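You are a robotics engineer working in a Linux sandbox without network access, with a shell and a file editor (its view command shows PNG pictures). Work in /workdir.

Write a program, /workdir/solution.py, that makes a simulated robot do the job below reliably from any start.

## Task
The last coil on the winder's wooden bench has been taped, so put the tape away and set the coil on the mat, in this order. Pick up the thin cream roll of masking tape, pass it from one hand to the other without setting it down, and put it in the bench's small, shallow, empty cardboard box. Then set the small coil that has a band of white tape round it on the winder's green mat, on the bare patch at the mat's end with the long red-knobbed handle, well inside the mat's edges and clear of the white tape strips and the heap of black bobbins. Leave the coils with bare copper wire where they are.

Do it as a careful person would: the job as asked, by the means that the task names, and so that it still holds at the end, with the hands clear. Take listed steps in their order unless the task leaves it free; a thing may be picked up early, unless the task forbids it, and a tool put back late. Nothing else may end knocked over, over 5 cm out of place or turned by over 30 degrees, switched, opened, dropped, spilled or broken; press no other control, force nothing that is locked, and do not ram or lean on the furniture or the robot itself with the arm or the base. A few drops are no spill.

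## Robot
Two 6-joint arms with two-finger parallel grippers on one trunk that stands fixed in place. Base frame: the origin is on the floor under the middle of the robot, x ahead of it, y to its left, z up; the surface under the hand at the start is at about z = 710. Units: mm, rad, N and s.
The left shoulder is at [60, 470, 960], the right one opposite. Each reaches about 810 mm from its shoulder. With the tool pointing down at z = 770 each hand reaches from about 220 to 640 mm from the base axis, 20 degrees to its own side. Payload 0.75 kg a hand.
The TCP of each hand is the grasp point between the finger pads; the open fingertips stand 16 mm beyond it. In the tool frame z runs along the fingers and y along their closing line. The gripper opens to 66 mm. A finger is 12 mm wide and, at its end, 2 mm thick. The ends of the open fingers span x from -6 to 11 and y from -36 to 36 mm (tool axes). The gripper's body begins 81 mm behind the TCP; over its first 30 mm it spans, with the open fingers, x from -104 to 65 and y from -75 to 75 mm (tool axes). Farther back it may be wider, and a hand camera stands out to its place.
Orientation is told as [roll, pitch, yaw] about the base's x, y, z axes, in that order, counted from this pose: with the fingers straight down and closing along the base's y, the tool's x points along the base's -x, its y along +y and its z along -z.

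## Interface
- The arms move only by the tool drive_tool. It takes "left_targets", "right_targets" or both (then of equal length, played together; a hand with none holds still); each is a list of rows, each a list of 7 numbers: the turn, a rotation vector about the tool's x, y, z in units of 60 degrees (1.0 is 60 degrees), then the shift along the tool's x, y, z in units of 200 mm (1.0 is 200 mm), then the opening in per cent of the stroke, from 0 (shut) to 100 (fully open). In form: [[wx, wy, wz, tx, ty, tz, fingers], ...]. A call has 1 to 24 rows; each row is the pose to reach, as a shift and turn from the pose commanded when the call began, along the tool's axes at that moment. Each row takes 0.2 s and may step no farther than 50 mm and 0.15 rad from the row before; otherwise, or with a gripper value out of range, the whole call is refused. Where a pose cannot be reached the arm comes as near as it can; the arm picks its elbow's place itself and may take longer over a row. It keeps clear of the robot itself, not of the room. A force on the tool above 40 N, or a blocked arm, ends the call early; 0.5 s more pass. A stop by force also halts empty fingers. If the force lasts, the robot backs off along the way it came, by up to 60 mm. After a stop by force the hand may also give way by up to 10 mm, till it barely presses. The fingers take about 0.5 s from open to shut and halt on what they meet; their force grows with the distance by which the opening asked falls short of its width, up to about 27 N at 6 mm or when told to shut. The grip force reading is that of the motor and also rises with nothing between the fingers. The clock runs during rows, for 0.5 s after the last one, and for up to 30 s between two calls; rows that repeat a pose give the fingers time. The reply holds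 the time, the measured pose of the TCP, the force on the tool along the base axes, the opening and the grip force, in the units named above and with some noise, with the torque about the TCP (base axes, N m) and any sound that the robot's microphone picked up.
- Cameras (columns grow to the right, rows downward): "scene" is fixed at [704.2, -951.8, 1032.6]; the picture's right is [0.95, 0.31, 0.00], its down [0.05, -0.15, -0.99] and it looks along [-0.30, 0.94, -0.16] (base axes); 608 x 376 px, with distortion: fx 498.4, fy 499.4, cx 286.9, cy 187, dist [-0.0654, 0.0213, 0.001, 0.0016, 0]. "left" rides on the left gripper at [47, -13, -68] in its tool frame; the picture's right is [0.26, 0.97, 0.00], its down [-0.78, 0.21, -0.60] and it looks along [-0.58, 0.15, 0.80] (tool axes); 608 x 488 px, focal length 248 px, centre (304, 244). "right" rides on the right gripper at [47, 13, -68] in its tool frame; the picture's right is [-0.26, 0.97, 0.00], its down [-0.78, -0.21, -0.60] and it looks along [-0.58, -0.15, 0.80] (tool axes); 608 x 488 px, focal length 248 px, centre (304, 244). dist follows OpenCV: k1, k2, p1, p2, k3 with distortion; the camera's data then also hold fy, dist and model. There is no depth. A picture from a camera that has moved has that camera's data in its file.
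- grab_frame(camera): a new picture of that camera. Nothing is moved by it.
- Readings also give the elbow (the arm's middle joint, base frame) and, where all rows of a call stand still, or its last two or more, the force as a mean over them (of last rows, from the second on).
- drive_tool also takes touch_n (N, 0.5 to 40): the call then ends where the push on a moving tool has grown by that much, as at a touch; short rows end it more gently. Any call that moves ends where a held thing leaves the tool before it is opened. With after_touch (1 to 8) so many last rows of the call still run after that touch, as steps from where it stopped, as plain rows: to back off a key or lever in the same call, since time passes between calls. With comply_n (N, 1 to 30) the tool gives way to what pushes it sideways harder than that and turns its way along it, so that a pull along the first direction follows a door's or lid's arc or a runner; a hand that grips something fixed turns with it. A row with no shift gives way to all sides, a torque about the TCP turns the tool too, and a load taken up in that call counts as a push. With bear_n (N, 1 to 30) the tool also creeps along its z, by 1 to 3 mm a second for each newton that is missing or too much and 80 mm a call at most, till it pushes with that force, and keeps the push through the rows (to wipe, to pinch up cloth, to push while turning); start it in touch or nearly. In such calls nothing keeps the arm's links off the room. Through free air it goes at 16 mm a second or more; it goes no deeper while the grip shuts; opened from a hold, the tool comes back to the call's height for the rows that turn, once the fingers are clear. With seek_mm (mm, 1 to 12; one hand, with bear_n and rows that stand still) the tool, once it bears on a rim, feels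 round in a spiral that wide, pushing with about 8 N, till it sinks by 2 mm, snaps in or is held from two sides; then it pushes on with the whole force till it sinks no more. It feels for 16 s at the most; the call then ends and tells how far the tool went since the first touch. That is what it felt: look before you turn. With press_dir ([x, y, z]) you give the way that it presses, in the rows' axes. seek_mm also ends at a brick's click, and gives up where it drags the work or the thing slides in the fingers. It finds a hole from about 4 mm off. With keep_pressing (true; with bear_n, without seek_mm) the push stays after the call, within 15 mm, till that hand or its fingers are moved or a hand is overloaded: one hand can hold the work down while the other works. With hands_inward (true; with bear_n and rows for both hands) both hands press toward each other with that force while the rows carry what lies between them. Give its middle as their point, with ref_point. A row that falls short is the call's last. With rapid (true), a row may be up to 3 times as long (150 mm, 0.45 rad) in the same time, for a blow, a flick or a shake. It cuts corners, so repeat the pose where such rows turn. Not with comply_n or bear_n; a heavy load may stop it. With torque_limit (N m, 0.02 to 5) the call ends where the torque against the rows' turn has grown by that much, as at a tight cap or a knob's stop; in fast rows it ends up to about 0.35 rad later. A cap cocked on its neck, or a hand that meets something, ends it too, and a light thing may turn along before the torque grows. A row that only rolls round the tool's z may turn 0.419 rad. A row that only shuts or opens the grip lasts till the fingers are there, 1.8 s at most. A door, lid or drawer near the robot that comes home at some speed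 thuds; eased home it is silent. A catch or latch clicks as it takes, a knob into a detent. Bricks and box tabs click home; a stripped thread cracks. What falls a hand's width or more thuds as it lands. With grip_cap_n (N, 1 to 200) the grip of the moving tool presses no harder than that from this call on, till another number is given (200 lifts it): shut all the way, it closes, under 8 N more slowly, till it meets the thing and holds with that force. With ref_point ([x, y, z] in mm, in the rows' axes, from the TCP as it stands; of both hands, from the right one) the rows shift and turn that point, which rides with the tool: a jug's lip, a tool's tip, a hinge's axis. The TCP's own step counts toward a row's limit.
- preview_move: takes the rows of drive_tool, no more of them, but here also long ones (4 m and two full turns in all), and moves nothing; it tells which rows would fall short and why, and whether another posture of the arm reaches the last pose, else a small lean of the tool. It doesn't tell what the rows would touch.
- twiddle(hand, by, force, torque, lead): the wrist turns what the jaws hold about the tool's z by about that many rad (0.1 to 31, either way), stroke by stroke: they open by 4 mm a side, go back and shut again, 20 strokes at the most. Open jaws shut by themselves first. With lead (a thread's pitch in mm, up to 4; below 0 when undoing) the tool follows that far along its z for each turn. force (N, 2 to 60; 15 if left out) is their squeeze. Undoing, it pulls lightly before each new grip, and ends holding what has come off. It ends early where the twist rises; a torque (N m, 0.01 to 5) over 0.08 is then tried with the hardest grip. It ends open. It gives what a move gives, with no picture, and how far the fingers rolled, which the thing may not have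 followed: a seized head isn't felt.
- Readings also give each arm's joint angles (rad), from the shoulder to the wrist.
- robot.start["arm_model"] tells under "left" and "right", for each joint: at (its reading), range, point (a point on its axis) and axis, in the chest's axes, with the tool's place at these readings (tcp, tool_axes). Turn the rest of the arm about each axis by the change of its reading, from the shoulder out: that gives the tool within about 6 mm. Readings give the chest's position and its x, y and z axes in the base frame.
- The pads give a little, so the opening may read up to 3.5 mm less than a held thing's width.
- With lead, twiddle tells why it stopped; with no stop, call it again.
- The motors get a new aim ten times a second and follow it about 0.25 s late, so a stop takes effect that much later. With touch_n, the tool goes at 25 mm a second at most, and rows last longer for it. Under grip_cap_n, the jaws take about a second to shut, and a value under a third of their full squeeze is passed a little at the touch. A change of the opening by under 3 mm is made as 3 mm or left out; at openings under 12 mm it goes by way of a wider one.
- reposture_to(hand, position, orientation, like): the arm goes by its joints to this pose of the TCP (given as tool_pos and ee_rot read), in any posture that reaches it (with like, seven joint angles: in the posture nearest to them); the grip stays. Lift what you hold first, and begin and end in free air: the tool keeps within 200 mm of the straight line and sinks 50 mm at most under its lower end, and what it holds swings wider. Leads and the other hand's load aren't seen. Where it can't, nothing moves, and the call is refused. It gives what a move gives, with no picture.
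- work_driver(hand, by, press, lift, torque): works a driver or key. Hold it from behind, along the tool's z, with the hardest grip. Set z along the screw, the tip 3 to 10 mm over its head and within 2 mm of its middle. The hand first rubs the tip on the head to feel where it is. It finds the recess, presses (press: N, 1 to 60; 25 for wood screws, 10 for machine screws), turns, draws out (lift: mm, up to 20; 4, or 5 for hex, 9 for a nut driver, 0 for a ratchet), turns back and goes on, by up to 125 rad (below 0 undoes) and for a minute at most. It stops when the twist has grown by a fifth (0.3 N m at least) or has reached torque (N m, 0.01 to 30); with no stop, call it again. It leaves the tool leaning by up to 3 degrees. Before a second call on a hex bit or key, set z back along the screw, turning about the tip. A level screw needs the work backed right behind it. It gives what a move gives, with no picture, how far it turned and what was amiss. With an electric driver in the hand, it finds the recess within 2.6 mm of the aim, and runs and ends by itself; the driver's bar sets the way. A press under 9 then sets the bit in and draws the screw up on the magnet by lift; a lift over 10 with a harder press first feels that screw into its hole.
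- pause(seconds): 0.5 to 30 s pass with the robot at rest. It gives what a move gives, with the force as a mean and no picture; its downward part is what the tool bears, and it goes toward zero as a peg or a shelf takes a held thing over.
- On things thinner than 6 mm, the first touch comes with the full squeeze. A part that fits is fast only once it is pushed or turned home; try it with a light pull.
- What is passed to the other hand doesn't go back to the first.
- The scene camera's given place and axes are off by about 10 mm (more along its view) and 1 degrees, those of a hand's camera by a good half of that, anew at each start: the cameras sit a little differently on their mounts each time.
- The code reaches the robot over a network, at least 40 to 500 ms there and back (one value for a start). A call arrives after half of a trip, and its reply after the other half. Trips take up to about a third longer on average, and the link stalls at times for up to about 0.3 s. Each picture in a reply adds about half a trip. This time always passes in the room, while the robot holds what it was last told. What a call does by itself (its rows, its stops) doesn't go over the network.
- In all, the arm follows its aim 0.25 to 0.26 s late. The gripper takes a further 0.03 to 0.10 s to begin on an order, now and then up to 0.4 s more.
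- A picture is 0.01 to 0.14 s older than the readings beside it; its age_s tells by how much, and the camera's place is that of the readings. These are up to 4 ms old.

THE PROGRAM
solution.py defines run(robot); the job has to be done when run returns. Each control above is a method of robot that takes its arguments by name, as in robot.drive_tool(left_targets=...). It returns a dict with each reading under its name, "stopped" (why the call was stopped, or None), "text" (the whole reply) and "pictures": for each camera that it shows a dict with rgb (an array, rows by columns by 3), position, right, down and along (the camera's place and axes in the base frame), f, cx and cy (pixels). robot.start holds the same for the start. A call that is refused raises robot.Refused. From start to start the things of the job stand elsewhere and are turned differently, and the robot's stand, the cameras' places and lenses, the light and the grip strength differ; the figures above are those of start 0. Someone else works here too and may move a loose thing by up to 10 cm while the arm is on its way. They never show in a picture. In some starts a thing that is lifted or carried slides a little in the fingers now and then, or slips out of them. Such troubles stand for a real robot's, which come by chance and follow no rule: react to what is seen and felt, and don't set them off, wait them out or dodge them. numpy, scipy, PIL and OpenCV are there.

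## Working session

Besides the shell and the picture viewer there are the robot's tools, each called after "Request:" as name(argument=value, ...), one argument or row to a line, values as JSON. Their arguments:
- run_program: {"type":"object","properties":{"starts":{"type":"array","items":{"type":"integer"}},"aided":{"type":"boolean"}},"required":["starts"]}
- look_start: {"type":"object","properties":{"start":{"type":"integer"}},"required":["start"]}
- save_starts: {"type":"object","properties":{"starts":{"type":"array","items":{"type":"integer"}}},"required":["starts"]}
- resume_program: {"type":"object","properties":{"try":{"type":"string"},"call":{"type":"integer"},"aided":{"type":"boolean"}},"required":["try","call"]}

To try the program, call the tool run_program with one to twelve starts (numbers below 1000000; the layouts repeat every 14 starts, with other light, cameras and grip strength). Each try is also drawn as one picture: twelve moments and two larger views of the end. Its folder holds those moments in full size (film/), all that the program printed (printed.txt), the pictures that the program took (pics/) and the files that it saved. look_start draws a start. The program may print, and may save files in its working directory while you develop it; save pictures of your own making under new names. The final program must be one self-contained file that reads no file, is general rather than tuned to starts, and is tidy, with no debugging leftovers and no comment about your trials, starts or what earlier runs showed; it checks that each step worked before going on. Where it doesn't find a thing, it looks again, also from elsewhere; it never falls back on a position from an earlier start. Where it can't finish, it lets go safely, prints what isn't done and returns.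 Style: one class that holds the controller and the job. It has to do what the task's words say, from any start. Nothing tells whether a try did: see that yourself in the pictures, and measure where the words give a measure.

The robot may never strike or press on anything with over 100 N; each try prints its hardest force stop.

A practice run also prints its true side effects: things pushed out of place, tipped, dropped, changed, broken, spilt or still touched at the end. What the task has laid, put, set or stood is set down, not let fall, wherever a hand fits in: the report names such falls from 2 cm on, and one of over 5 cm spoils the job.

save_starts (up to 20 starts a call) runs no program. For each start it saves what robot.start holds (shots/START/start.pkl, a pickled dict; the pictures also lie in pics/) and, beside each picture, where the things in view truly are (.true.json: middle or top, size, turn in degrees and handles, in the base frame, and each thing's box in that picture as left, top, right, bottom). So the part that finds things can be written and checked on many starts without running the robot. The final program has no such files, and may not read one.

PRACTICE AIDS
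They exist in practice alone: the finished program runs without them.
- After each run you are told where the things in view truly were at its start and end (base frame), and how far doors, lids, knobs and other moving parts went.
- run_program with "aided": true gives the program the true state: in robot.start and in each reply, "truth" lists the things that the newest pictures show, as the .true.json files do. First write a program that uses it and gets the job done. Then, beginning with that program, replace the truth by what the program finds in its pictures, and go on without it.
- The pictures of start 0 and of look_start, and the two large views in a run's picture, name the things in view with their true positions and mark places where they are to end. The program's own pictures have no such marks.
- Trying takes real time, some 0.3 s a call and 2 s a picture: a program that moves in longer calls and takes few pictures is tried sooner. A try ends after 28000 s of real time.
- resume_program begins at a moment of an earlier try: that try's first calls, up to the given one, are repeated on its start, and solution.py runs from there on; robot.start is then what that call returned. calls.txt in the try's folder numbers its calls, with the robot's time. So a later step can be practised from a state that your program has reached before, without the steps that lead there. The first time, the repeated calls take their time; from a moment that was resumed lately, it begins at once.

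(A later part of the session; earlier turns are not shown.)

```bash
cd /workdir && sed -n 420,800p main.py
```

```text
        parent, anchor = self.anchors[name]
        return (self.pose(parent, states) if parent else np.eye(4)) @ anchor @ frame(errors)

    def posture(self, hand):
        """The joint angles that the arm is believed to have truly."""
        return self.joints[hand] + self.state[self.slots[hand]]

    def fuse(self, view, name, fit, noise=0.7):
        """Update the filter with a sighting. False if that contradicts what is known."""
        camera, count, state = view.hand + " camera", len(self.state), self.state
        scatter = noise ** 2 * (np.eye(len(fit.points)) + 0.3 + 0.3 * fit.normals @ fit.normals.T)
        for _ in range(4):
            trials = state + 1e-5 * np.eye(count + 1, count, -1)
            local = inv(self.pose(camera, trials)) @ self.pose(name, trials)
            miss = ((pixels(view, apply(local, fit.points)) - fit.found) * fit.normals).sum(-1)
            slopes = (miss[1:] - miss[0]).T / 1e-5
            surprise = slopes @ (state - self.state) - miss[0]
            weight = inv(slopes @ self.cov @ slopes.T + scatter)
            gain = self.cov @ slopes.T @ weight
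            state = self.state + gain @ surprise
        if not surprise @ weight @ surprise < 25 + 0.6 * len(surprise):
            return False
        keep = np.eye(count) - gain @ slopes
        self.state, self.cov = state, keep @ self.cov @ keep.T + gain @ scatter @ gain.T
        view.pose = self.pose(camera)
        return True

    def level(self, view, pose, height):
        """A seen pose laid flat, and slid along the line of sight to a height over the bench."""
        eye = view.pose[:3, 3]
        ray = pose[:3, 3] - eye
        place = eye + ray * (self.pose("bench")[2, 3] + height - eye[2]) / ray[2]
        return shift(*place) @ spin("z", np.arctan2(pose[1, 0], pose[0, 0]))

    def settle(self, view, name, fit, height, noise=0.7):
        """Fuse a sighting of a resting thing; if it is not where it was, it has been moved."""
        if name in self.anchors and self.fuse(view, name, fit, noise):
            return True
        before = self.state.copy(), self.cov.copy(), dict(self.slots), dict(self.anchors)
        self.admit(name, "bench", inv(self.pose("bench")) @ self.level(view, fit.pose, height), LOOSE)
        if self.fuse(view, name, fit, noise):
            return True
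        self.state, self.cov, self.slots, self.anchors = before
        return False

    # ------------------------------------------------------------ looking

    def take_view(self, hand, picture=None):
        """A hand camera's picture, with its believed pose and the part the fingers leave clear."""
        picture = picture or self.robot.grab_frame(camera=hand)["pictures"][hand]
        tool = self.read_camera(picture) @ inv(self.anchors[hand + " camera"][1])
        self.joints[hand] = self.inverse(hand, tool)[0]
        self.loosen(hand, 0.0006)
        rgb = cv2.GaussianBlur(np.asarray(picture["rgb"], np.float32), (0, 0), 0.7)
        grey = rgb.mean(2)
        view = SimpleNamespace(
            hand=hand, pose=self.pose(hand + " camera"), focal=picture["f"], seen=set(),
            centre=np.array([picture["cx"], picture["cy"]]) - 0.5, rgb=rgb, grey=grey,
            colour=np.log(rgb + 30) @ np.float32([[0.33, 3, 0], [0.33, -3, 2], [0.33, 0, -2]]),
            light=np.log(grey + 40), clear=np.zeros_like(grey), coils=[],
            green=((rgb[..., 1] - rgb[..., 0]) / (rgb[..., 1] + 40)).clip(0))
        width = self.width(hand)
        if width > STROKE - 1:
            for side in (-1, 1):
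                fit = find_fingertip(view, inv(view.pose) @ self.pose(hand), side)
                if fit:
                    self.fuse(view, hand, fit, 1.2)
        view.clear[4:-4, 4:-4] = 1
        for side, part in itertools.product((-1, 1), FINGER_PARTS):
            corners = [(x, side * (width / 2 + y), z) for z, span, thick in part for x in span for y in (-1, thick)]
            hide(view, self.pose(hand), np.array(corners))
        return view

    def look(self, hand, picture=None):
        """Take a picture and update all that it shows. Its field seen names those things."""
        view = self.take_view(hand, picture)
        held = "roll" in self.load.values()
        if held:
            self.see_held_roll(view)
        self.see_mat(view)
        if "mat" in self.anchors:
            if not held:
                self.see_on_bench(view, "roll", ROLL_HEIGHT, (260, 380), (0.0,))
            self.see_on_bench(view, "box", BOX_HEIGHT, (220, 330), all_round(90)[:45])
            if not self.load[hand]:
                self.see_coils(view)
        return view

    def see_mat(self, view):
        if "mat" in self.anchors:
            fit = find_outline(view, "mat", self.pose("mat"), (60, 60), np.linspace(-0.1, 0.1, 21), 0.25)
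            known = fit and self.fuse(view, "mat", fit, 2.0)
        else:
            plane = self.pose("bench") @ shift(580, -330, MAT_HEIGHT)
            fit = find_outline(view, "mat", plane, (150, 220), np.linspace(-0.25, 0.25, 41), 0.25)
            known = fit and fit.good[:16].sum() >= 5 and self.settle(view, "mat", fit, MAT_HEIGHT, 2.0)
        if known:
            view.seen.add("mat")

    def see_on_bench(self, view, name, height, half, yaws):
        """Look for a thing where it was, then on all of the bench that lies before the mat."""
        noise, cover = {"roll": (0.7, 0.36), "box": (1.2, 0.5)}[name]
        if name in self.anchors:
            fit = find_outline(view, name, self.pose(name), (10, 10), (0.0,), 0.27)
            if fit and self.fuse(view, name, fit, noise):
                view.seen.add(name)
                return
        plane = self.pose("mat") @ shift(-170, 290, height - MAT_HEIGHT)
        fit = find_outline(view, name, plane, half, yaws, cover)
        if fit and name == "roll" and self.in_box(self.level(view, fit.pose, height)):
            height += BOX_FLOOR
        if fit and self.settle(view, name, fit, height, noise):
            view.seen.add(name)

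    def see_held_roll(self, view):
        """Follow the held roll, which may slide in the fingers, and mark what it covers."""
        fit = find_held_roll(view, self.pose("roll"))
        self.loosen("roll", np.multiply(HELD, 0.4))
        if fit.good.sum() >= max(25, 0.78 * fit.shown.sum()) and self.fuse(view, "roll", fit, 1.5):
            view.seen.add("roll")
        piece = np.array(list(itertools.product((ROLL_INNER - 2, ROLL_OUTER + 2), (-5, 5), (1, -ROLL_HEIGHT - 1))))
        for turn in spin("z", all_round(36)):
            hide(view, self.pose("roll"), apply(turn, piece) * [1, SQUASH, 1])

    def in_box(self, pose):
        if "box" not in self.anchors:
            return False
        x, y, _ = (inv(self.pose("box")) @ pose)[:3, 3]
        return abs(x) < BOX_LENGTH and abs(y) < BOX_WIDTH

    def see_coils(self, view):
        """Note the coils in view: small patches on the bench that are not the wood's colour."""
        step, plane = 1.5, self.pose("mat") @ shift(-185, 300, COIL_HEIGHT / 2 - MAT_HEIGHT)
        grid, where = chart(view, plane, (215, 400), step)
        top, clear = read(view.rgb, where), read(view.clear, where) > 0.99
        clear &= norm(apply(plane, grid) - view.pose[:3, 3], axis=2) < 2.6 * (view.pose - plane)[2, 3]
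        if clear.sum() < 2000:
            return
        wood = self.wood.setdefault(view.hand, np.median(top[clear], 0))
        top[~clear] = np.median(top[clear], 0)
        around = cv2.medianBlur(top.mean(2).astype(np.uint8), 51)
        tint = (top + 4) / (wood + 4)
        odd = (tint[..., 2] > 1.25 * tint[..., 0]) | (tint[..., 0] > 1.3 * tint[..., 1])
        odd = (odd | (top.mean(2) < 0.5 * around)).astype(np.uint8)
        odd = cv2.morphologyEx(cv2.morphologyEx(odd, cv2.MORPH_CLOSE, disc(2)), cv2.MORPH_OPEN, disc(5))
        inner = cv2.erode(clear.astype(np.uint8), disc(1))
        for contour in cv2.findContours(odd, cv2.RETR_LIST, cv2.CHAIN_APPROX_NONE)[0]:
            (j, i), size, _ = cv2.minAreaRect(contour)
            whole = inner[contour[:, 0, 1], contour[:, 0, 0]].mean() > 0.9
            if whole and odd[int(i), int(j)] and 17 < step * min(size) < 38 and step * max(size) < 75:
                self.note_coil(view, plane @ shift(*grid[int(i), int(j)]))

    def note_coil(self, view, middle):
        top, score = match_coil(view, middle @ shift(z=COIL_HEIGHT / 2), 9)
        upright = score > 0.6
        pose = top if upright else middle @ shift(z=COIL_HEIGHT / 2)
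        coil = min(self.coils, key=lambda known: gap(known.pose, pose), default=None)
        if coil is None or gap(coil.pose, pose) > 24:
            coil = SimpleNamespace(copper=None, detail=0.0)
            self.coils.append(coil)
        coil.pose, coil.upright, coil.score = pose, upright, score
        view.coils.append(coil)
        if upright:
            self.judge_winding(view, coil)

    def judge_winding(self, view, coil):
        """Keep the share of copper on a coil's barrel from the view that shows most of it."""
        eye = view.pose[:3, 3] - coil.pose[:3, 3]
        hidden = 2.5 + 4.5 * eye[2] / max(norm(eye[:2]), 1)
        depths = np.arange(max(hidden, 5), 13.5, 0.5)
        detail = len(depths) * 0.5 * view.focal * norm(eye[:2]) / norm(eye) ** 2
        if detail > coil.detail:
            ways = spin("z", np.arctan2(eye[1], eye[0]) + np.linspace(-0.7, 0.7, 9))[:, :3, 0]
            barrel = coil.pose[:3, 3] + 10.5 * ways - depths[:, None, None] * [0, 0, 1]
            tint = (read(view.rgb, pixels(view, apply(inv(view.pose), barrel))) + 2) / self.wood[view.hand]
            coil.copper, coil.detail = np.mean(tint[..., 0] > 1.1 * tint[..., 1]), detail

    def viewpoints(self, hand):
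        side = SIDE[hand]
        return [shift(x, side * y, z) @ pointing(-side * heading, tilt) for x, y, z, heading, tilt in (
            (370, 320, 1000, 0.0, -0.3), (400, 130, 970, 0.6, -0.3), (470, 230, 960, 0.2, -0.1),
            (330, 0, 980, 1.1, -0.2), (330, 330, 900, 0.9, -0.1), (440, 80, 880, 0.3, 0.2))]

    def search(self, name, hands):
        """Look from one place after another until a thing shows."""
        for hand in hands:
            self.park(OTHER[hand])
            for pose in self.viewpoints(hand):
                self.travel(hand, pose)
                if name in self.look(hand).seen:
                    return
        raise RuntimeError(f"the {name} was not found")

    # ------------------------------------------------------------ keeping clear

    def obstacles(self):
        """Blocks (pose, low corner, high corner) that stand for the room; the bench is the first."""
        blocks = [(self.pose("bench"), (0, -700, -50), (1200, 900, 0)),
                  (np.eye(4), (-150, -625, 770), (172, 625, 835))]
        for arm in self.arms.values():
            blocks.append((shift(*arm.shoulder), (-70, -70, -130), (70, 70, 40)))
        if "mat" in self.anchors:
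            parts = [((-6, -3, -18), (300, 603, 0)), ((125, 15, 0), (300, 585, 45)),
                     ((145, -50, -90), (450, 0, 215)), ((165, 0, 90), (450, 650, 250)),
                     ((190, -200, 150), (400, -20, 350)), ((60, 630, 60), (400, 950, 350)),
                     ((-140, 640, -90), (145, 875, 55))]
            parts += [((86, y - 18, 120), (200, y + 18, 162)) for y in range(74, 600, 100)]
            blocks += [(self.pose("mat"), low, high) for low, high in parts]
        if "box" in self.anchors:
            for half in (self.pose("box"), self.pose("box") @ spin("z", np.pi)):
                blocks += [(half, (BOX_LENGTH, -75, -BOX_HEIGHT), (BOX_LENGTH + 18, 75, 1)),
                           (half, (-92, BOX_WIDTH, -BOX_HEIGHT), (92, BOX_WIDTH + 22, 1))]
        return blocks

    def spheres(self, hand, joints, opening):
        """Balls that cover the fingers (the first eight), hand, forearm and load."""
        balls = [(x, side * (opening / 2 + y), z, radius) for side in (-1, 1) for x, y, z, radius in
                 ((4, 2, 10, 7), (4, 5, -8, 12), (3, 9, -30, 19), (0, 10, -58, 23))]
        balls += [(0, y, -96, 27) for y in (-50, -25, 0, 25, 50)]
        balls += [(-50, 0, -112, 20), (-85, 0, -110, 31), (51, -13 * SIDE[hand], -76, 19)]
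        balls += [(0, 0, z, 37) for z in (-135, -170, -200)]
        if self.load[hand] == "roll":
            held = inv(self.pose(hand)) @ self.pose("roll") @ shift(z=-ROLL_HEIGHT / 2)
            balls += [(*point, 6) for point in apply(held, ROLL_WALL * RADII[::3])]
        balls = np.array(balls, float)
        forearm = np.array([(0, 0, z, 34) for z in (0, 60, 120, 170, 215, 260)], float)
        centres = np.concatenate([apply(self.forward(hand, joints), balls[:, :3]),
                                  apply(self.elbow(hand, joints), forearm[:, :3])], -2)
        return centres, np.r_[balls[:, 3], forearm[:, 3]]

    def clearance(self, hand, joints, opening, surface=None, target=None):
        """How far postures keep from all else. Fingers may come to the height surface."""
        centres, radii = self.spheres(hand, joints, opening)
        blocks = self.obstacles()
        blocks += [(coil.pose, (-15, -15, -COIL_HEIGHT), (15, 15, 3))
                   for coil in self.coils if coil is not target]
        other = OTHER[hand]
        others, sizes = self.spheres(other, self.posture(other), self.width(other))
        nearest = (norm(centres[..., None, :] - others[sizes > 6], axis=-1) - sizes[sizes > 6]).min(-1)
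        for pose, low, high in blocks:
            local = apply(inv(pose), centres)
            outside = np.maximum(np.array(low) - local, local - np.array(high))
            distance = norm(outside.clip(0), axis=-1) + outside.max(-1).clip(None, 0)
            if surface is not None and pose[2, 3] + high[2] < surface + 1:
                distance[..., radii < 13] = np.inf
            nearest = np.minimum(nearest, distance)
        return (nearest - radii).min(-1)

    def rate(self, hand, poses, opening, surface=None, target=None):
        """How good tool poses are; below zero they are out of reach or touch something."""
        joints, slack = self.inverse(hand, np.asarray(poses))
        room = self.clearance(hand, joints, opening, surface, target)
        merit = 40 + np.minimum(room, 22) + 60 * np.minimum(slack, 0.2)
        merit -= 1.5 * abs(joints[..., [3, 5]]).sum(-1)
        return np.where((room > 2) & (slack > 0), merit, merit - 200)

    @staticmethod
    def best(options, merits, what):
        if np.max(merits) < 0:
            raise RuntimeError(f"there is no free way to {what}")
        return options[int(np.argmax(merits))]

    # ------------------------------------------------------------ moving

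    def width(self, hand):
        return self.reading[hand + "_grip_width"]

    def note_reply(self, reply):
        self.reading = reply
        for hand in SIDE:
            joints = self.inverse(hand, self.read_tool(hand))[0]
            self.loosen(hand, 0.0015 * min(abs(joints - self.joints[hand]).max(), 1))
            self.joints[hand] = joints

    def fix_aim(self, hand):
        """Command the pose that the hand is in, so that the rows have a known origin."""
        tool = self.read_tool(hand)
        self.aim[hand], self.trim[hand] = self.inverse(hand, tool)[0], np.zeros(6)
        try:
            self.note_reply(self.robot.reposture_to(
                hand=hand, position=self.reading[hand + "_tool_pos"],
                orientation=self.reading[hand + "_ee_rot"], like=self.reading[hand + "_joint angles"]))
        except self.robot.Refused:
            pass

    def send(self, hand, aims, openings):
        """Drive through motor aims (joint angles), one a row."""
        for first in range(0, len(aims), 24):
            part = slice(first, first + 24)
            steps = inv(self.forward(hand, self.aim[hand])) @ self.forward(hand, np.array(aims[part]))
            rows = np.c_[Rotation.from_matrix(steps[:, :3, :3]).as_rotvec() / np.radians(60),
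                         steps[:, :3, 3] / 200, np.clip(np.array(openings[part]) / STROKE * 100, 0, 100)]
            self.note_reply(self.robot.drive_tool(**{hand + "_targets": rows.tolist()}))
            self.aim[hand], self.opening[hand] = aims[part][-1], openings[part][-1]
            stopped = self.reading["stopped"]
            if stopped:
                self.fix_aim(hand)
                raise RuntimeError(f"the {hand} hand was stopped: {stopped}")

    def lead(self, hand, joints, way):
        """How far the aim has to lie from the joints to beat friction and sag, going that way."""
        arm = self.arms[hand]
        reach = arm.upper * np.sin(joints[1] + arm.bend) + arm.fore * np.sin(joints[1] + joints[2])
        sag = np.array([0, -0.052 * reach, -6.5, 0, 0, 0])
        friction = np.array([3.5, 0.047 * reach, 8.5, 4, 5.5, 6])
        return (sag + way * friction) / 1000 + self.trim[hand]

    def follow(self, hand, path, pace, touching=False):
        """Move through true postures, by at most pace mm a row, easing in and out."""
        turns = abs(np.diff(path, axis=0))
        lengths = np.maximum(norm(np.diff(self.forward(hand, path)[:, :3, 3], axis=0), axis=1),
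                             250 * norm(turns, axis=1))
        marks = np.r_[0, np.cumsum(lengths + 1e-6)]
        times = np.linspace(0, np.pi, int(1.5 * marks[-1] / pace) + 3)
        goals = np.array([np.interp(marks[-1] * (1 - np.cos(times)) / 2, marks, angles)
                          for angles in path.T]).T - self.state[self.slots[hand]]
        lead, corners = self.aim[hand] - goals[0], []
        for goal, step in zip(goals[1:], np.diff(goals, axis=0)):
            lead = lead + (self.lead(hand, goal, np.sign(step)) - lead) * (1 - np.exp(-abs(step) / 0.002))
            corners.append(goal + lead)
        aims = [self.aim[hand]]
        for corner in corners + [corners[-1], corners[-1], goals[-1] + self.lead(hand, goals[-1], 0)]:
            step = inv(self.forward(hand, aims[-1])) @ self.forward(hand, corner)
            size = max(norm(step[:3, 3]) / 45, Rotation.from_matrix(step[:3, :3]).magnitude() / 0.135)
            aims += list(np.linspace(aims[-1], corner, int(size) + 2)[1:])
        self.send(hand, aims[1:], [self.opening[hand]] * (len(aims) - 1))
        if not touching:
            self.trim[hand] += 0.5 * np.clip(goals[-1] - self.joints[hand], -0.02, 0.02)
        self.check_load(hand)

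    def line(self, hand, start, end):
        """The postures along a straight line between two tool poses."""
        step = inv(start) @ end
        values = np.r_[step[:3, 3], Rotation.from_matrix(step[:3, :3]).as_rotvec()]
        return self.inverse(hand, start @ frame(np.linspace(0, 1, 12)[:, None] * values))

    def slide(self, hand, pose, pace=12, touching=False):
        """Move straight to a pose nearby."""
        path, slack = self.line(hand, self.pose(hand), pose)
        if abs(np.diff(path, axis=0)).max() > 0.5 or slack[-1] < min(slack[0], -0.15):
            raise RuntimeError(f"the {hand} arm is at the end of its reach")
        self.follow(hand, path, pace, touching)

    def travel(self, hand, pose):
        """Go to a pose by the joints, rising at either end as far as needed to keep clear."""
        ends = []
        for end in (self.pose(hand), pose):
            inward = np.clip((380 - end[0, 3]) / 200, -1, 1)
            lines = [self.line(hand, end, shift(inward * back, 0, rise) @ end)
                     for back, rise in ((0, 0), (0, 50), (50, 30), (50, 100), (90, 170))]
            ends.append([path for path, slack in lines if slack.min() >= min(slack[0], 0) - 0.05
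                         and abs(np.diff(path, axis=0)).max() < 0.5])
        paths = np.array([np.r_[out, np.linspace(out[-1], back[-1], 30), back[::-1]]
                          for out, back in itertools.product(*ends)])
        room = self.clearance(hand, paths, self.width(hand))
        wanted = np.minimum(30, np.minimum(room[0, 0] + 2 * np.arange(-11, 43).clip(0),
                                           room[0, -1] + 2 * np.arange(42, -12, -1).clip(0)))
        merits = 100 + (room - wanted).min(1) - 3 * abs(np.diff(paths, axis=1)).max(2).sum(1)
        merits[room.min(1) < min(3, wanted.min() - 3)] = -1
        self.follow(hand, self.best(paths, merits, "the next pose"), 30)

    def park(self, hand):
        rest = self.viewpoints(hand)[0]
        if gap(self.pose(hand), rest) > 30:
            self.travel(hand, rest)

    def grip(self, hand, opening):
        """Move the fingers gently, with the arm at rest."""
        width = self.width(hand)
        openings = list(np.linspace(width, opening, int(abs(opening - width) / 12) + 2)[1:]) + [opening] * 2
        self.send(hand, [self.aim[hand]] * len(openings), openings)

    def holds(self, hand, name):
        low, high = {"roll": (3, 13), "coil": (14, 33)}[name]
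        return self.opening[hand] == 0 and low < self.width(hand) < high

    def check_load(self, hand):
        if self.load[hand] and not self.holds(hand, self.load[hand]):
            raise RuntimeError(f"the {self.load[hand]} is not in the {hand} hand")

    def close_on(self, hand, name, held):
```

```bash
cd /workdir && sed -n 800,1200p main.py; cat devtail.py
```

```text
    def close_on(self, hand, name, held):
        """Shut the fingers; from here on the thing's estimate rides with this hand."""
        self.grip(hand, 0)
        if not self.holds(hand, name):
            raise RuntimeError(f"the {hand} hand missed the {name}")
        self.admit(name, hand, held, HELD)
        self.load[hand] = name

    def close_on_roll(self, hand):
        """Grip the roll's wall. Its frame is then in the face that this hand's camera sees."""
        held = inv(self.pose(hand)) @ self.pose("roll")
        if held[2, 2] > 0:
            held = held @ OTHER_FACE
        x, y, z = held[:3, 3]
        self.close_on(hand, "roll", shift(x, np.sign(y) * SQUASH * ROLL_WALL, z)
                      @ spin("y", np.arctan2(held[0, 2], held[2, 2])))

    def let_go(self, hand, opening):
        name, self.load[hand] = self.load[hand], None
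        if name and self.anchors[name][0] == hand:
            del self.anchors[name]
        self.grip(hand, opening)

    def recover(self):
        """After a failed step, open the hands that hold nothing and draw them back."""
        for hand in SIDE:
            if not (self.load[hand] and self.holds(hand, self.load[hand])):
                if self.opening[hand] < STROKE:
                    self.let_go(hand, max(self.opening[hand], self.width(hand) + 14))
                    self.slide(hand, self.pose(hand) @ shift(z=-70))
                    self.grip(hand, STROKE)

    # ------------------------------------------------------------ the tape

    def roll_grasps(self, hand):
        """Grasps across the roll's wall, relative to its middle, and their merits."""
        options = list(itertools.product(all_round(24), (-1, 1), (0, 0.2, 0.4, 0.55)))
        grasps = np.array([shift(z=-ROLL_HEIGHT) @ pinch(heading, tilt) @ shift(y=side * ROLL_WALL)
                           for heading, side, tilt in options])
        poses = shift(*self.pose("roll")[:3, 3]) @ grasps
        merits = self.rate(hand, [poses, shift(z=60) @ poses], 36, self.pose("bench")[2, 3]).min(0)
        return grasps, merits - 20 * np.array(options)[:, 2]

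    def box_places(self, hand, held):
        """Tool poses, relative to the box, that lay a roll so held on its floor; their merits."""
        box, places, leans = self.pose("box"), [], []
        outward = unit((box[:3, 3] - self.arms[hand].shoulder) * [1, 1, 0]) @ box[:3, :3]
        lowest = np.r_[apply(held @ shift(z=-ROLL_HEIGHT), ROLL_OUTER * RADII),
                       FINGERTIP[1:3] * [1, 0, 1]]
        for yaw, lean in itertools.product(all_round(24), (0, 0.12, 0.25, 0.4)):
            tool = frame(np.r_[0, 0, 0, lean * np.cross(outward, [0, 0, 1])]) @ spin("z", yaw) @ inv(held)
            x, y = -unit(tool[:2, 3]) * [11, -3]
            places.append(shift(x, y, BOX_FLOOR - BOX_HEIGHT - apply(tool, lowest)[:, 2].min()) @ tool)
            leans.append(lean)
        poses = box @ np.array(places)
        merits = self.rate(hand, [poses, shift(z=100) @ poses], 18, self.pose("bench")[2, 3]).min(0)
        return places, merits - 50 * np.array(leans)

    def taker_side(self, hand):
        """The side of its fingers on which a hand best holds the roll for the box; its merit."""
        merit, side = max((self.box_places(hand, inv(self.taking(side, 0)))[1].max(), side)
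                          for side in (-1, 1))
        return side, merit

    @staticmethod
    def taking(side, heading):
        """The taker's grasp, relative to the face of the roll that it comes from."""
        return shift(z=-ROLL_HEIGHT - 4) @ pinch(heading, 0) @ shift(y=side * SQUASH * ROLL_WALL)

    def choose_giver(self):
        merits = [min(self.roll_grasps(hand)[1].max(), self.taker_side(OTHER[hand])[1] + 12)
                  - SIDE[hand] * self.pose("roll")[1, 3] / 50 for hand in SIDE]
        return self.best(list(SIDE), merits, "the roll and the box")

    def pick_roll(self, hand):
        """Come down on the roll in steps, looking at each, and start over if it has moved."""
        for _ in range(4):
            planned = self.pose("roll")
            grasp = self.best(*self.roll_grasps(hand), "the roll")
            self.travel(hand, shift(*planned[:3, 3]) @ shift(z=70) @ grasp)
            for height in (35, 16, 0):
                if "roll" not in self.look(hand).seen:
                    raise RuntimeError("the roll is no longer where it was")
                if gap(self.pose("roll"), planned) > 12:
                    break
                if self.opening[hand] != 36:
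                    self.grip(hand, 36)
                goal = shift(*self.pose("roll")[:3, 3]) @ shift(z=height) @ grasp
                self.slide(hand, goal, 6, touching=height == 0)
            else:
                self.close_on_roll(hand)
                self.slide(hand, shift(z=50) @ self.pose(hand))
                self.look(hand)
                return
        raise RuntimeError("the roll keeps moving")

    def meeting(self, giver, taker):
        """The giver's pose for the pass, and the taker's grasp from the roll's other face."""
        held = inv(self.pose(giver)) @ self.pose("roll")
        side = self.taker_side(taker)[0]
        grasp = max((OTHER_FACE @ self.taking(side, heading) for heading in (0, np.pi)),
                    key=lambda pose: gap(pose, inv(held)))
        rolls = np.array([shift(x, 0, z) @ spin("x", SIDE[taker] * np.pi / 2) @ spin("z", turn)
                          for x in (340, 400) for z in (890, 930, 970) for turn in all_round(16)])
        gives, takes = rolls @ inv(held), rolls @ grasp
        merits = (self.rate(giver, [gives, gives @ shift(z=-60)], 30).min(0)
                  + self.rate(taker, [takes, takes @ shift(z=-60)], 36).min(0))
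        merits += 10 * takes[:, 2, 0] - (rolls[:, 2, 3] - 890) / 20
        return self.best(gives, merits, "pass the roll"), grasp

    def pass_roll(self, giver, taker):
        pose, grasp = self.meeting(giver, taker)
        self.travel(giver, pose)
        self.travel(taker, self.pose("roll") @ grasp @ shift(z=-65))
        for distance in (40, 22, 0):
            if "roll" not in self.look(taker).seen:
                self.look(giver)
            self.check_load(giver)
            if self.opening[taker] != 36:
                self.grip(taker, 36)
            self.slide(taker, self.pose("roll") @ grasp @ shift(z=-distance), 6)
        self.close_on_roll(taker)
        self.let_go(giver, 32)
        self.slide(giver, self.pose(giver) @ shift(z=-60))
        self.check_load(taker)
        self.taker = taker
        self.grip(giver, STROKE)

    def lay_roll(self, hand):
        """Lower the held roll to the box's floor, open a little and rise."""
        for _ in range(4):
            planned = self.pose("box")
            place = self.best(*self.box_places(hand, inv(self.pose(hand)) @ self.pose("roll")), "the box")
            self.travel(hand, shift(z=150) @ planned @ place)
            if "box" not in self.look(hand).seen:
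                self.search("box", (hand, OTHER[hand]))
                self.park(OTHER[hand])
            elif abs(self.pose("box") - planned)[:2] @ [100, 0, 0, 1] @ [1, 1] < 15:
                self.slide(hand, shift(z=90) @ self.pose("box") @ place)
                self.look(hand)
                if abs(self.pose("box") - planned)[:2] @ [100, 0, 0, 1] @ [1, 1] < 15:
                    break
        else:
            raise RuntimeError("the box keeps moving")
        self.slide(hand, shift(z=75) @ self.pose("box") @ place, 6)
        self.slide(hand, shift(z=1) @ self.pose("box") @ place, 8, touching=True)
        self.let_go(hand, 20)
        self.slide(hand, shift(z=110) @ self.pose(hand))
        self.grip(hand, STROKE)

    def put_tape_away(self):
        """Go on from wherever the roll is until it is seen in the box."""
        hand = next((hand for hand in SIDE if self.load[hand] == "roll"), None)
        if hand is None:
            if "roll" not in self.anchors:
                self.search("roll", ("right", "left"))
            if self.taker and self.in_box(self.pose("roll")):
                return
            for each in SIDE:
                self.park(each)
            hand = self.taker or self.choose_giver()
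            try:
                self.pick_roll(hand)
            finally:
                if not self.load[hand]:
                    del self.anchors["roll"]
        if not self.taker:
            self.pass_roll(hand, OTHER[hand])
        self.park(OTHER[self.taker])
        self.lay_roll(self.taker)
        if "roll" not in self.look(self.taker).seen:
            self.search("roll", (self.taker, OTHER[self.taker]))
        if not self.in_box(self.pose("roll")):
            raise RuntimeError("the roll is not in the box")

    # ------------------------------------------------------------ the coil

    def inspect(self, coil):
        """Look at a coil's barrel from the side. False if the coil is not there."""
        poses = [shift(*coil.pose[:3, 3]) @ spin("z", heading) @ shift(-back, 0, up) @ pointing(0, tilt)
                 for heading in all_round(16) for back, up, tilt in ((70, 35, 0), (40, 45, 0.35), (100, 90, 0.35))]
        hand = "right" if coil.pose[1, 3] < 80 else "left"
        self.park(OTHER[hand])
        self.travel(hand, self.best(poses, self.rate(hand, poses, STROKE), "the coil"))
        return any(seen is coil for seen in self.look(hand).coils)

    def find_taped_coil(self):
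        """The coil whose barrel shows tape instead of copper."""
        places = [(hand, pose) for hand in ("right", "left") for pose in self.viewpoints(hand)]
        for hand, pose in places:
            for coil in sorted(self.coils, key=lambda coil: 0.5 if coil.copper is None else coil.copper):
                if coil.detail > 4 and coil.copper > 0.4:
                    continue
                coil.copper, coil.detail = None, 0.0
                if not self.inspect(coil):
                    self.coils = [known for known in self.coils if known is not coil]
                elif coil.detail > 2 and coil.copper < 0.3:
                    return coil
            self.park(OTHER[hand])
            self.travel(hand, pose)
            self.look(hand)
        raise RuntimeError("the taped coil was not found")

    def plan_coil(self, hand, coil):
        """A grasp relative to the coil's top, and that top's goal relative to the mat."""
        yaw = np.arctan2(coil.pose[1, 0], coil.pose[0, 0])
        mat, plans, merits = self.pose("mat"), [], []
        goals = np.array([shift(x, y, COIL_HEIGHT) @ spin("z", heading)
                          for x in (44, 52) for y in (75, 90, 105) for heading in all_round(24)])
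        turns = all_round(24)
        for tilt in (-0.5, -0.35, -0.2, 0, 0.2, 0.35, 0.5, 0.6):
            grasp = shift(6 * np.tan(tilt), 0, 3 - COIL_HEIGHT) @ pinch(0, tilt)
            picks = shift(*coil.pose[:3, 3]) @ spin("z", yaw + turns) @ grasp
            pick = self.rate(hand, [picks, shift(z=50) @ picks], 50, self.pose("bench")[2, 3], coil).min(0)
            pick -= 10 * abs(np.sin(2 * turns))
            places = mat @ goals @ grasp
            place = self.rate(hand, [places, shift(z=25) @ places, places @ shift(z=-45)], 44, mat[2, 3]).min(0)
            place -= norm(goals[:, :2, 3] - [52, 90], axis=1) / 8
            plans.append((yaw + turns[pick.argmax()], grasp, goals[place.argmax()]))
            merits.append(pick.max() + place.max() - 8 * abs(tilt) - 5 * (tilt < 0))
        return self.best(plans, merits, "take the coil to the mat")

    def sight_coil(self, hand, coil):
        """Look at the coil from close by and fuse its middle."""
        view = self.look(hand)
        if not any(seen is coil for seen in view.coils):
            raise RuntimeError("the coil is no longer where it was")
        found = pixels(view, apply(inv(view.pose) @ coil.pose, np.zeros((2, 3))))
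        fit = SimpleNamespace(pose=coil.pose, points=np.zeros((2, 3)), found=found, normals=np.eye(2))
        self.settle(view, "coil", fit, COIL_HEIGHT, 1.2)

    def pick_coil(self, hand):
        coil = self.find_taped_coil()
        self.park(OTHER[hand])
        heading, grasp, self.coil_goal = self.plan_coil(hand, coil)
        self.travel(hand, shift(*coil.pose[:3, 3]) @ shift(z=55) @ spin("z", heading) @ grasp)
        for height in (28, 0):
            self.sight_coil(hand, coil)
            if height == 0:
                self.grip(hand, 50)
            self.slide(hand, shift(*self.pose("coil")[:3, 3]) @ shift(z=height) @ spin("z", heading) @ grasp, 6)
        held = inv(self.pose(hand)) @ shift(*self.pose("coil")[:3, 3]) @ spin("z", heading)
        held[1, 3] = 0
        self.close_on(hand, "coil", held)
        self.coils = [known for known in self.coils if known is not coil]
        self.slide(hand, shift(z=45) @ self.pose(hand))

    def set_coil(self, hand):
        """Stand the held coil on the mat, open and draw back."""
        place = self.coil_goal @ inv(self.pose("coil")) @ self.pose(hand)
        self.travel(hand, shift(-70, 0, 45) @ self.pose("mat") @ place)
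        self.look(hand)
        self.slide(hand, shift(z=25) @ self.pose("mat") @ place)
        self.slide(hand, shift(z=10) @ self.pose("mat") @ place, 5)
        self.slide(hand, shift(z=-4) @ self.pose("mat") @ place, 3, touching=True)
        self.let_go(hand, 44)
        self.slide(hand, self.pose(hand) @ shift(z=-45), 8)
        self.grip(hand, STROKE)

    def put_coil_on_mat(self):
        hand = "right"
        if self.load[hand] != "coil":
            self.pick_coil(hand)
        self.set_coil(hand)
        goal = self.pose("mat") @ self.coil_goal
        top, score = match_coil(self.take_view(hand), goal, 25)
        if score < 0.5 or gap(top, goal) > 18:
            raise RuntimeError("the coil is not seen standing on the bare patch")

    # ------------------------------------------------------------ the job

    def survey(self):
        """Calibrate both arms on the bench's things and find the mat and the box."""
        for hand in ("left", "right"):
            self.park(hand)
        for hand in ("right", "left"):
            self.look(hand)
            self.travel(hand, self.viewpoints(hand)[1])
            self.look(hand)
            self.park(hand)
        for name, hands in (("mat", ("right", "left")), ("box", ("left", "right"))):
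            if name not in self.anchors:
                self.search(name, hands)

    def attempt(self, step, tries):
        """Run a step until it works. Gives the last trouble, or None."""
        trouble = None
        for _ in range(tries):
            try:
                if trouble:
                    self.recover()
                step()
                return None
            except (RuntimeError, self.robot.Refused) as error:
                trouble = str(error)
                print("Trouble:", trouble)
        return trouble

    def run(self):
        for hand in ("right", "left"):
            self.look(hand, self.robot.start["pictures"][hand])
        self.coils = []
        for hand in SIDE:
            self.fix_aim(hand)
        steps = ((self.survey, "the tape is not put away and the coil is not on the mat"),
                 (self.put_tape_away, "the tape is not put away and the coil is not on the mat"),
                 (self.put_coil_on_mat, "the coil is not on the mat"))
        for step, undone in steps:
            trouble = self.attempt(step, 4)
            if trouble:
                print(f"Not done: {undone} ({trouble}).")
                break
        else:
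            print("Done: the tape is in the box and the taped coil is on the mat.")
        for hand in SIDE:
            self.park(hand)


def run(robot):
    TapeAndCoilJob(robot).run()


# ===================== practice tail =====================
import pickle as _pickle, time as _time, traceback as _tb, functools as _ft
np.set_printoptions(precision=1, suppress=True, linewidth=170)
_NAMES = {'started masking tape roll': 'roll', 'empty packing box': 'box', 'green mat': 'mat', 'taped coil': 'coil'}


import builtins as _b
def _p(*a):
    with open('trace.txt', 'a') as f: _b.print(*a, file=f)
def print(*a):
    _b.print(*a); _p(*a)


class _Rec:
    def __init__(s, robot):
        s.r, s.start, s.Refused, s.log, s.truth, s.npic = robot, robot.start, robot.Refused, [], {}, 0
        s.note(robot.start); s.snaps = []

    def note(s, rep):
        if 'truth' in rep:
            t = rep['truth']; t = t['things'] if isinstance(t, dict) else t
            s.truth = {_NAMES[x['name']]: x for x in t if x['name'] in _NAMES}

    def pack(s, rep):
        rep = dict(rep)
        if rep.get('pictures'):
            rep['pictures'] = {c: dict(p, rgb=cv2.imencode('.png', np.asarray(p['rgb'], np.uint8))[1]) for c, p in rep['pictures'].items()}
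        return rep

    def __getattr__(s, n):
        def f(**k):
            try:
                rep = getattr(s.r, n)(**k)
            except s.Refused as e:
                s.log.append((n, k, str(e))); _p('   REFUSED', n, e); raise
            s.log.append((n, k, s.pack(rep))); s.note(rep)
            return rep
        return f


def _trace(J, rec):
    def state():
        return f"[{len(rec.log)} t={J.reading['time']:.0f}]"

    def wrap(n, after=None):
        g = getattr(J, n)
        def f(*a, **k):
            if not after: _p(state(), n.upper(), *[x for x in a if isinstance(x, str)])
            if n == 'look':
                snap = _pickle.dumps({x: y for x, y in J.__dict__.items() if x not in ('robot', 'reading') and not callable(y)})
            out = g(*a, **k)
            if n == 'look':
                rec.snaps.append((len(rec.log), a[0], snap, {x: y for x, y in J.reading.items() if x != 'pictures'}))
            if after: after(out, *a, **k)
            return out
        setattr(J, n, f)

    def errs():
        o = []
        for n, t in rec.truth.items():
            if n in J.anchors:
                off = {'roll': -4, 'box': -35, 'coil': -9.5, 'mat': 0}[n]
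                tr = np.array(t['top']) - [55, 95, 0] if n == 'mat' else np.array(t['centre'])
                o.append(f"{n}{(J.pose(n) @ shift(z=off))[:3, 3] - tr}" + (f"tilt{t['tilt']}" if t.get('tilt') else ''))
        return o

    def looked(v, hand, *a):
        held = ''
        if 'roll' in J.anchors and J.anchors['roll'][0] in SIDE:
            H = inv(J.pose(J.anchors['roll'][0])) @ J.pose('roll'); held = f"held {H[:3, 3]} n {np.degrees(H[:2, 2])}"
        _p(state(), '  look', hand, sorted(v.seen), *errs(), 'z%.1f' % J.pose('bench')[2, 3], held,
              *[f"c{c.pose[:2, 3]}{c.score:.2f}/{c.copper if c.copper is None else round(c.copper, 2)}/{c.detail:.0f}" for c in v.coils])

    def moved(out, hand, path, pace, touching=False):
        e = J.pose(hand)[:3, 3] - J.forward(hand, path[-1])[:3, 3]
        _p(state(), '  move', hand, J.pose(hand)[:3, 3], 'miss', e, 'F', J.reading[hand + '_contact_force'], 'w', J.width(hand), 'T' * touching, J.reading.get('sound', ''))

    def gripped(out, hand, opening):
        _p(state(), '  grip', hand, opening, '->', J.width(hand), J.reading[hand + '_finger_force'], 'F', J.reading[hand + '_contact_force'])
    wrap('look', looked); wrap('follow', moved); wrap('grip', gripped)
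    for n in ('survey', 'search', 'pick_roll', 'pass_roll', 'lay_roll', 'inspect', 'pick_coil', 'set_coil', 'recover'):
        if hasattr(J, n): wrap(n)


def run(robot):
    rec = _Rec(robot)
    t0 = _time.process_time()
    try:
        J = TapeAndCoilJob(rec)
        _trace(J, rec)
        J.run()
    except Exception:
        print(_tb.format_exc())
    finally:
        _p('cpu %.0f s' % (_time.process_time() - t0))
        _pickle.dump((rec.pack(robot.start), rec.log, rec.snaps), open('log.pkl', 'wb'))
```

```bash
cd /workdir && ls . dev runs && cat dev/replay.py dev/pics.py dev/t_box.py dev/t_all.py dev/t_grasp.py dev/common.py
```

```text
.:
dev
devtail.py
main.py
pics
runs
shots
solution.py
start0

dev:
cal1.py
cal2.py
cal3.py
calv.pkl
common.py
id.py
id2.py
kin.py
pics.py
replay.py
t.py
t_all.py
t_box.py
t_ev.py
t_fit.py
t_force.py
t_grasp.py
t_mat.py
t_ring.py
t_ring2.py
t_ring3.py
t_start.py
tips.py
vis.py

runs:
003_start0
004_start0
004_start1
005_start10
005_start24
005_start5
006_start10
007_start10
008_start10
009_start10
010_start0
010_start1
010_start2
010_start3
011_start11
011_start12
011_start13
011_start17
011_start4
011_start5
011_start6
011_start7
011_start8
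011_start9
import sys,os,pickle; sys.path[:0]=['/workdir/dev','/workdir']
from common import montage,np,cv2
def unpack(rep):
    rep=dict(rep)
    if rep.get('pictures'): rep['pictures']={c:dict(p,rgb=cv2.imdecode(p['rgb'],1)) for c,p in rep['pictures'].items()}
    return rep
class Replay:
    class Refused(Exception): pass
    def __init__(s,run):
        d=pickle.load(open(f'/workdir/runs/{run}/log.pkl','rb')); s.start=unpack(d[0]); s.log=d[1]; s.i=0
    def __getattr__(s,n):
        def f(**k):
            m,kk,rep=s.log[s.i]; s.i+=1
            assert m==n,(s.i,m,n)
            if isinstance(rep,str): raise s.Refused(rep)
            return unpack(rep)
        return f
def looks(run):
    """yield (call, hand, job restored before the look, picture, truth)"""
    import main as M
    start,log,snaps=pickle.load(open(f'/workdir/runs/{run}/log.pkl','rb'))
    for call,hand,snap,reading in snaps:
        J=M.TapeAndCoilJob.__new__(M.TapeAndCoilJob); J.__dict__.update(pickle.loads(snap)); J.reading=reading
        rep=log[call-1][2] if call else start
        yield call,hand,J,(lambda rep=rep,hand=hand:unpack(rep)['pictures'][hand]),rep.get('truth')
def overlay(J,v):
    import main as M
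    im=(v.rgb*(1+(1-v.clear[...,None])*[.5,0,0])).clip(0,255).astype(np.uint8)
    for n,o in M.OUTLINES.items():
        if n in J.anchors:
            for p in M.pixels(v,M.apply(np.linalg.inv(v.pose)@J.pose(n),o[:,:3])).clip(-9,999):
                cv2.circle(im,tuple(np.round(p).astype(int).tolist()),1,(0,255,0) if n in v.seen else (255,0,255),-1)
    for c in v.coils:
        p=M.pixels(v,M.apply(np.linalg.inv(v.pose),c.pose[None,:3,3]))[0]; cv2.drawMarker(im,tuple(np.round(p).astype(int).tolist()),(255,255,0),0,8)
    return im
if __name__=='__main__':
    run=sys.argv[1]
    if sys.argv[2]=='re':
        import solution; os.chdir(f'/workdir/runs/{run}'); solution.run(Replay(run))
    else:
        want=list(map(int,sys.argv[2:])); ims=[]
        for call,hand,J,pic,truth in looks(run):
            if call in want:
                v=J.look(hand,pic()); im=overlay(J,v); cv2.putText(im,f'{call} {hand}',(5,20),0,.7,(255,255,0),2); ims.append(im); print(call,hand,v.seen)
        montage(ims,'/workdir/pics/a.png',min(3,len(ims)),0.8 if len(ims)>2 else 1)
import sys; sys.path[:0]=['dev','.']
from replay import *
ims=[]
for a in sys.argv[1:]:
    run,calls=a.split(':'); R=Replay(run)
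    for c in map(int,calls.split(',')):
        while R.log[c-1][0]!='grab_frame': c+=1
        im=list(unpack(R.log[c-1][2])['pictures'].values())[0]['rgb']; cv2.putText(im,f'{run}:{c}',(5,480),0,.7,(255,255,0),2); ims.append(im)
montage(ims,'pics/a.png',min(3,len(ims)),.75)
import sys,time; sys.path[:0]=['dev','.']
from replay import *
import main as M
from numpy.linalg import inv
name=sys.argv[2]
for call,hand,J,pic,truth in looks(sys.argv[1]):
    if call in map(int,sys.argv[3:]):
        v=J.take_view(hand,pic()); O=M.OUTLINES[name]
        if 'roll' in J.load.values(): J.see_held_roll(v)
        img,least,plane,half,yaws={'box':(v.light,.02,J.pose('mat')@M.shift(-170,290,-20),(220,330),M.all_round(90)[:45]),'roll':(v.light,.05,J.pose('mat')@M.shift(-170,290,-82),(260,380),np.zeros(1)),'mat':(v.green,.05,J.pose('mat'),(60,60),np.linspace(-.1,.1,21))}[name]
        for p in M.scan(v,img,O,plane,half,yaws,2.5*least):
            f=M.trace(v,img,O,p,least)
            if f: print(call,hand,f.good.sum(),f.shown.sum(),f.pose[:3,3],f.pose[:2,2],np.degrees(np.arctan2(f.pose[1,0],f.pose[0,0])).round(),M.is_cardboard(v,f) if name=='box' else M.is_whole_mat(v,f) if name=='mat' else '')
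import sys,time; sys.path[:0]=['dev','.']
from replay import *
import main as M
np.set_printoptions(precision=0)
N={'started masking tape roll':'roll','empty packing box':'box','green mat':'mat'}
for run in sys.argv[1:]:
    o=[]
    for call,hand,J,pic,truth in looks(run.split('/')[-1]):
        if call>80: break
        v=J.look(hand,pic()); t=''.join(sorted(x[0] for x in v.seen))
        for x in truth or []:
            n=N.get(x['name'])
            if n in v.seen:
                e=J.pose(n)[:2,3]-(np.array(x['top'])[:2]-[55,95] if n=='mat' else np.array(x['centre'])[:2])
                if np.linalg.norm(e)>15: t+=f'!{n}{e}'
        o.append(f'{call}{hand[0].upper()}:{t}')
    print(run,*o)
import sys,glob,re,itertools; sys.path[:0]=['dev','.']
from replay import *
import main as M
np.set_printoptions(precision=1)
for run in sys.argv[1:]:
    J=[J for call,hand,J,pic,truth in looks(run.split('/')[-1]) if call>=10][0]
    J.joints['left']=J.inverse('left',J.viewpoints('left')[0])[0]
    opts=list(itertools.product(M.all_round(24), (-1, 1), (0, 0.2, 0.4, 0.55)))
    o=[]
    for h in ('right','left'):
        g,m=J.roll_grasps(h); k=m.argmax(); P=M.shift(*J.pose('roll')[:3,3])@g[k]; q,sl=J.inverse(h,np.array([P,M.shift(z=60)@P]))
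        o.append(f"{h} {np.array(opts[k])} m{m[k]:.0f} room{J.clearance(h,q,36,J.pose('bench')[2,3])} slack{sl[0]:.2f} take {J.taker_side(h)[1]:.0f}")
    print(run[-7:],J.pose('roll')[:2,3]-[J.pose('mat')[0,3],0],*o)
import pickle,json,numpy as np,cv2
from scipy.spatial.transform import Rotation as Rot
np.set_printoptions(precision=2,suppress=True,linewidth=170)
DOWN=np.diag([-1.,1,-1])
def load(s):
    d=pickle.load(open(f'/workdir/shots/{s}/start.pkl','rb'))
    d['T']={c:json.load(open(f'/workdir/shots/{s}/pics/000_{c}.true.json'))['things'] for c in d['pictures']}
    return d
def toolR(rpy): return Rot.from_euler('xyz',rpy).as_matrix()@DOWN
def camR(p): return np.array([p['right'],p['down'],p['along']]).T
def proj(p,X):
    X=np.atleast_2d(np.array(X,float)); c=(X-p['position'])@camR(p)
    K=np.array([[p['f'],0,p['cx']],[0,p.get('fy',p['f']),p['cy']],[0,0,1]])
    return cv2.projectPoints(c,np.zeros(3),np.zeros(3),K,np.array(p.get('dist',np.zeros(5)),float))[0][:,0]
def montage(ims,path,cols=3,scale=1.0):
    ims=[cv2.resize(np.ascontiguousarray(i),None,fx=scale,fy=scale,interpolation=cv2.INTER_AREA if scale<1 else cv2.INTER_CUBIC) for i in ims]
    h=max(i.shape[0] for i in ims); w=max(i.shape[1] for i in ims)
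    M=np.zeros((h*((len(ims)+cols-1)//cols),w*cols,3),np.uint8)
    for k,i in enumerate(ims):
        if i.ndim==2: i=np.dstack([i]*3)
        M[k//cols*h:k//cols*h+i.shape[0],k%cols*w:k%cols*w+i.shape[1]]=i
    cv2.imwrite(path,M[...,::-1])
```

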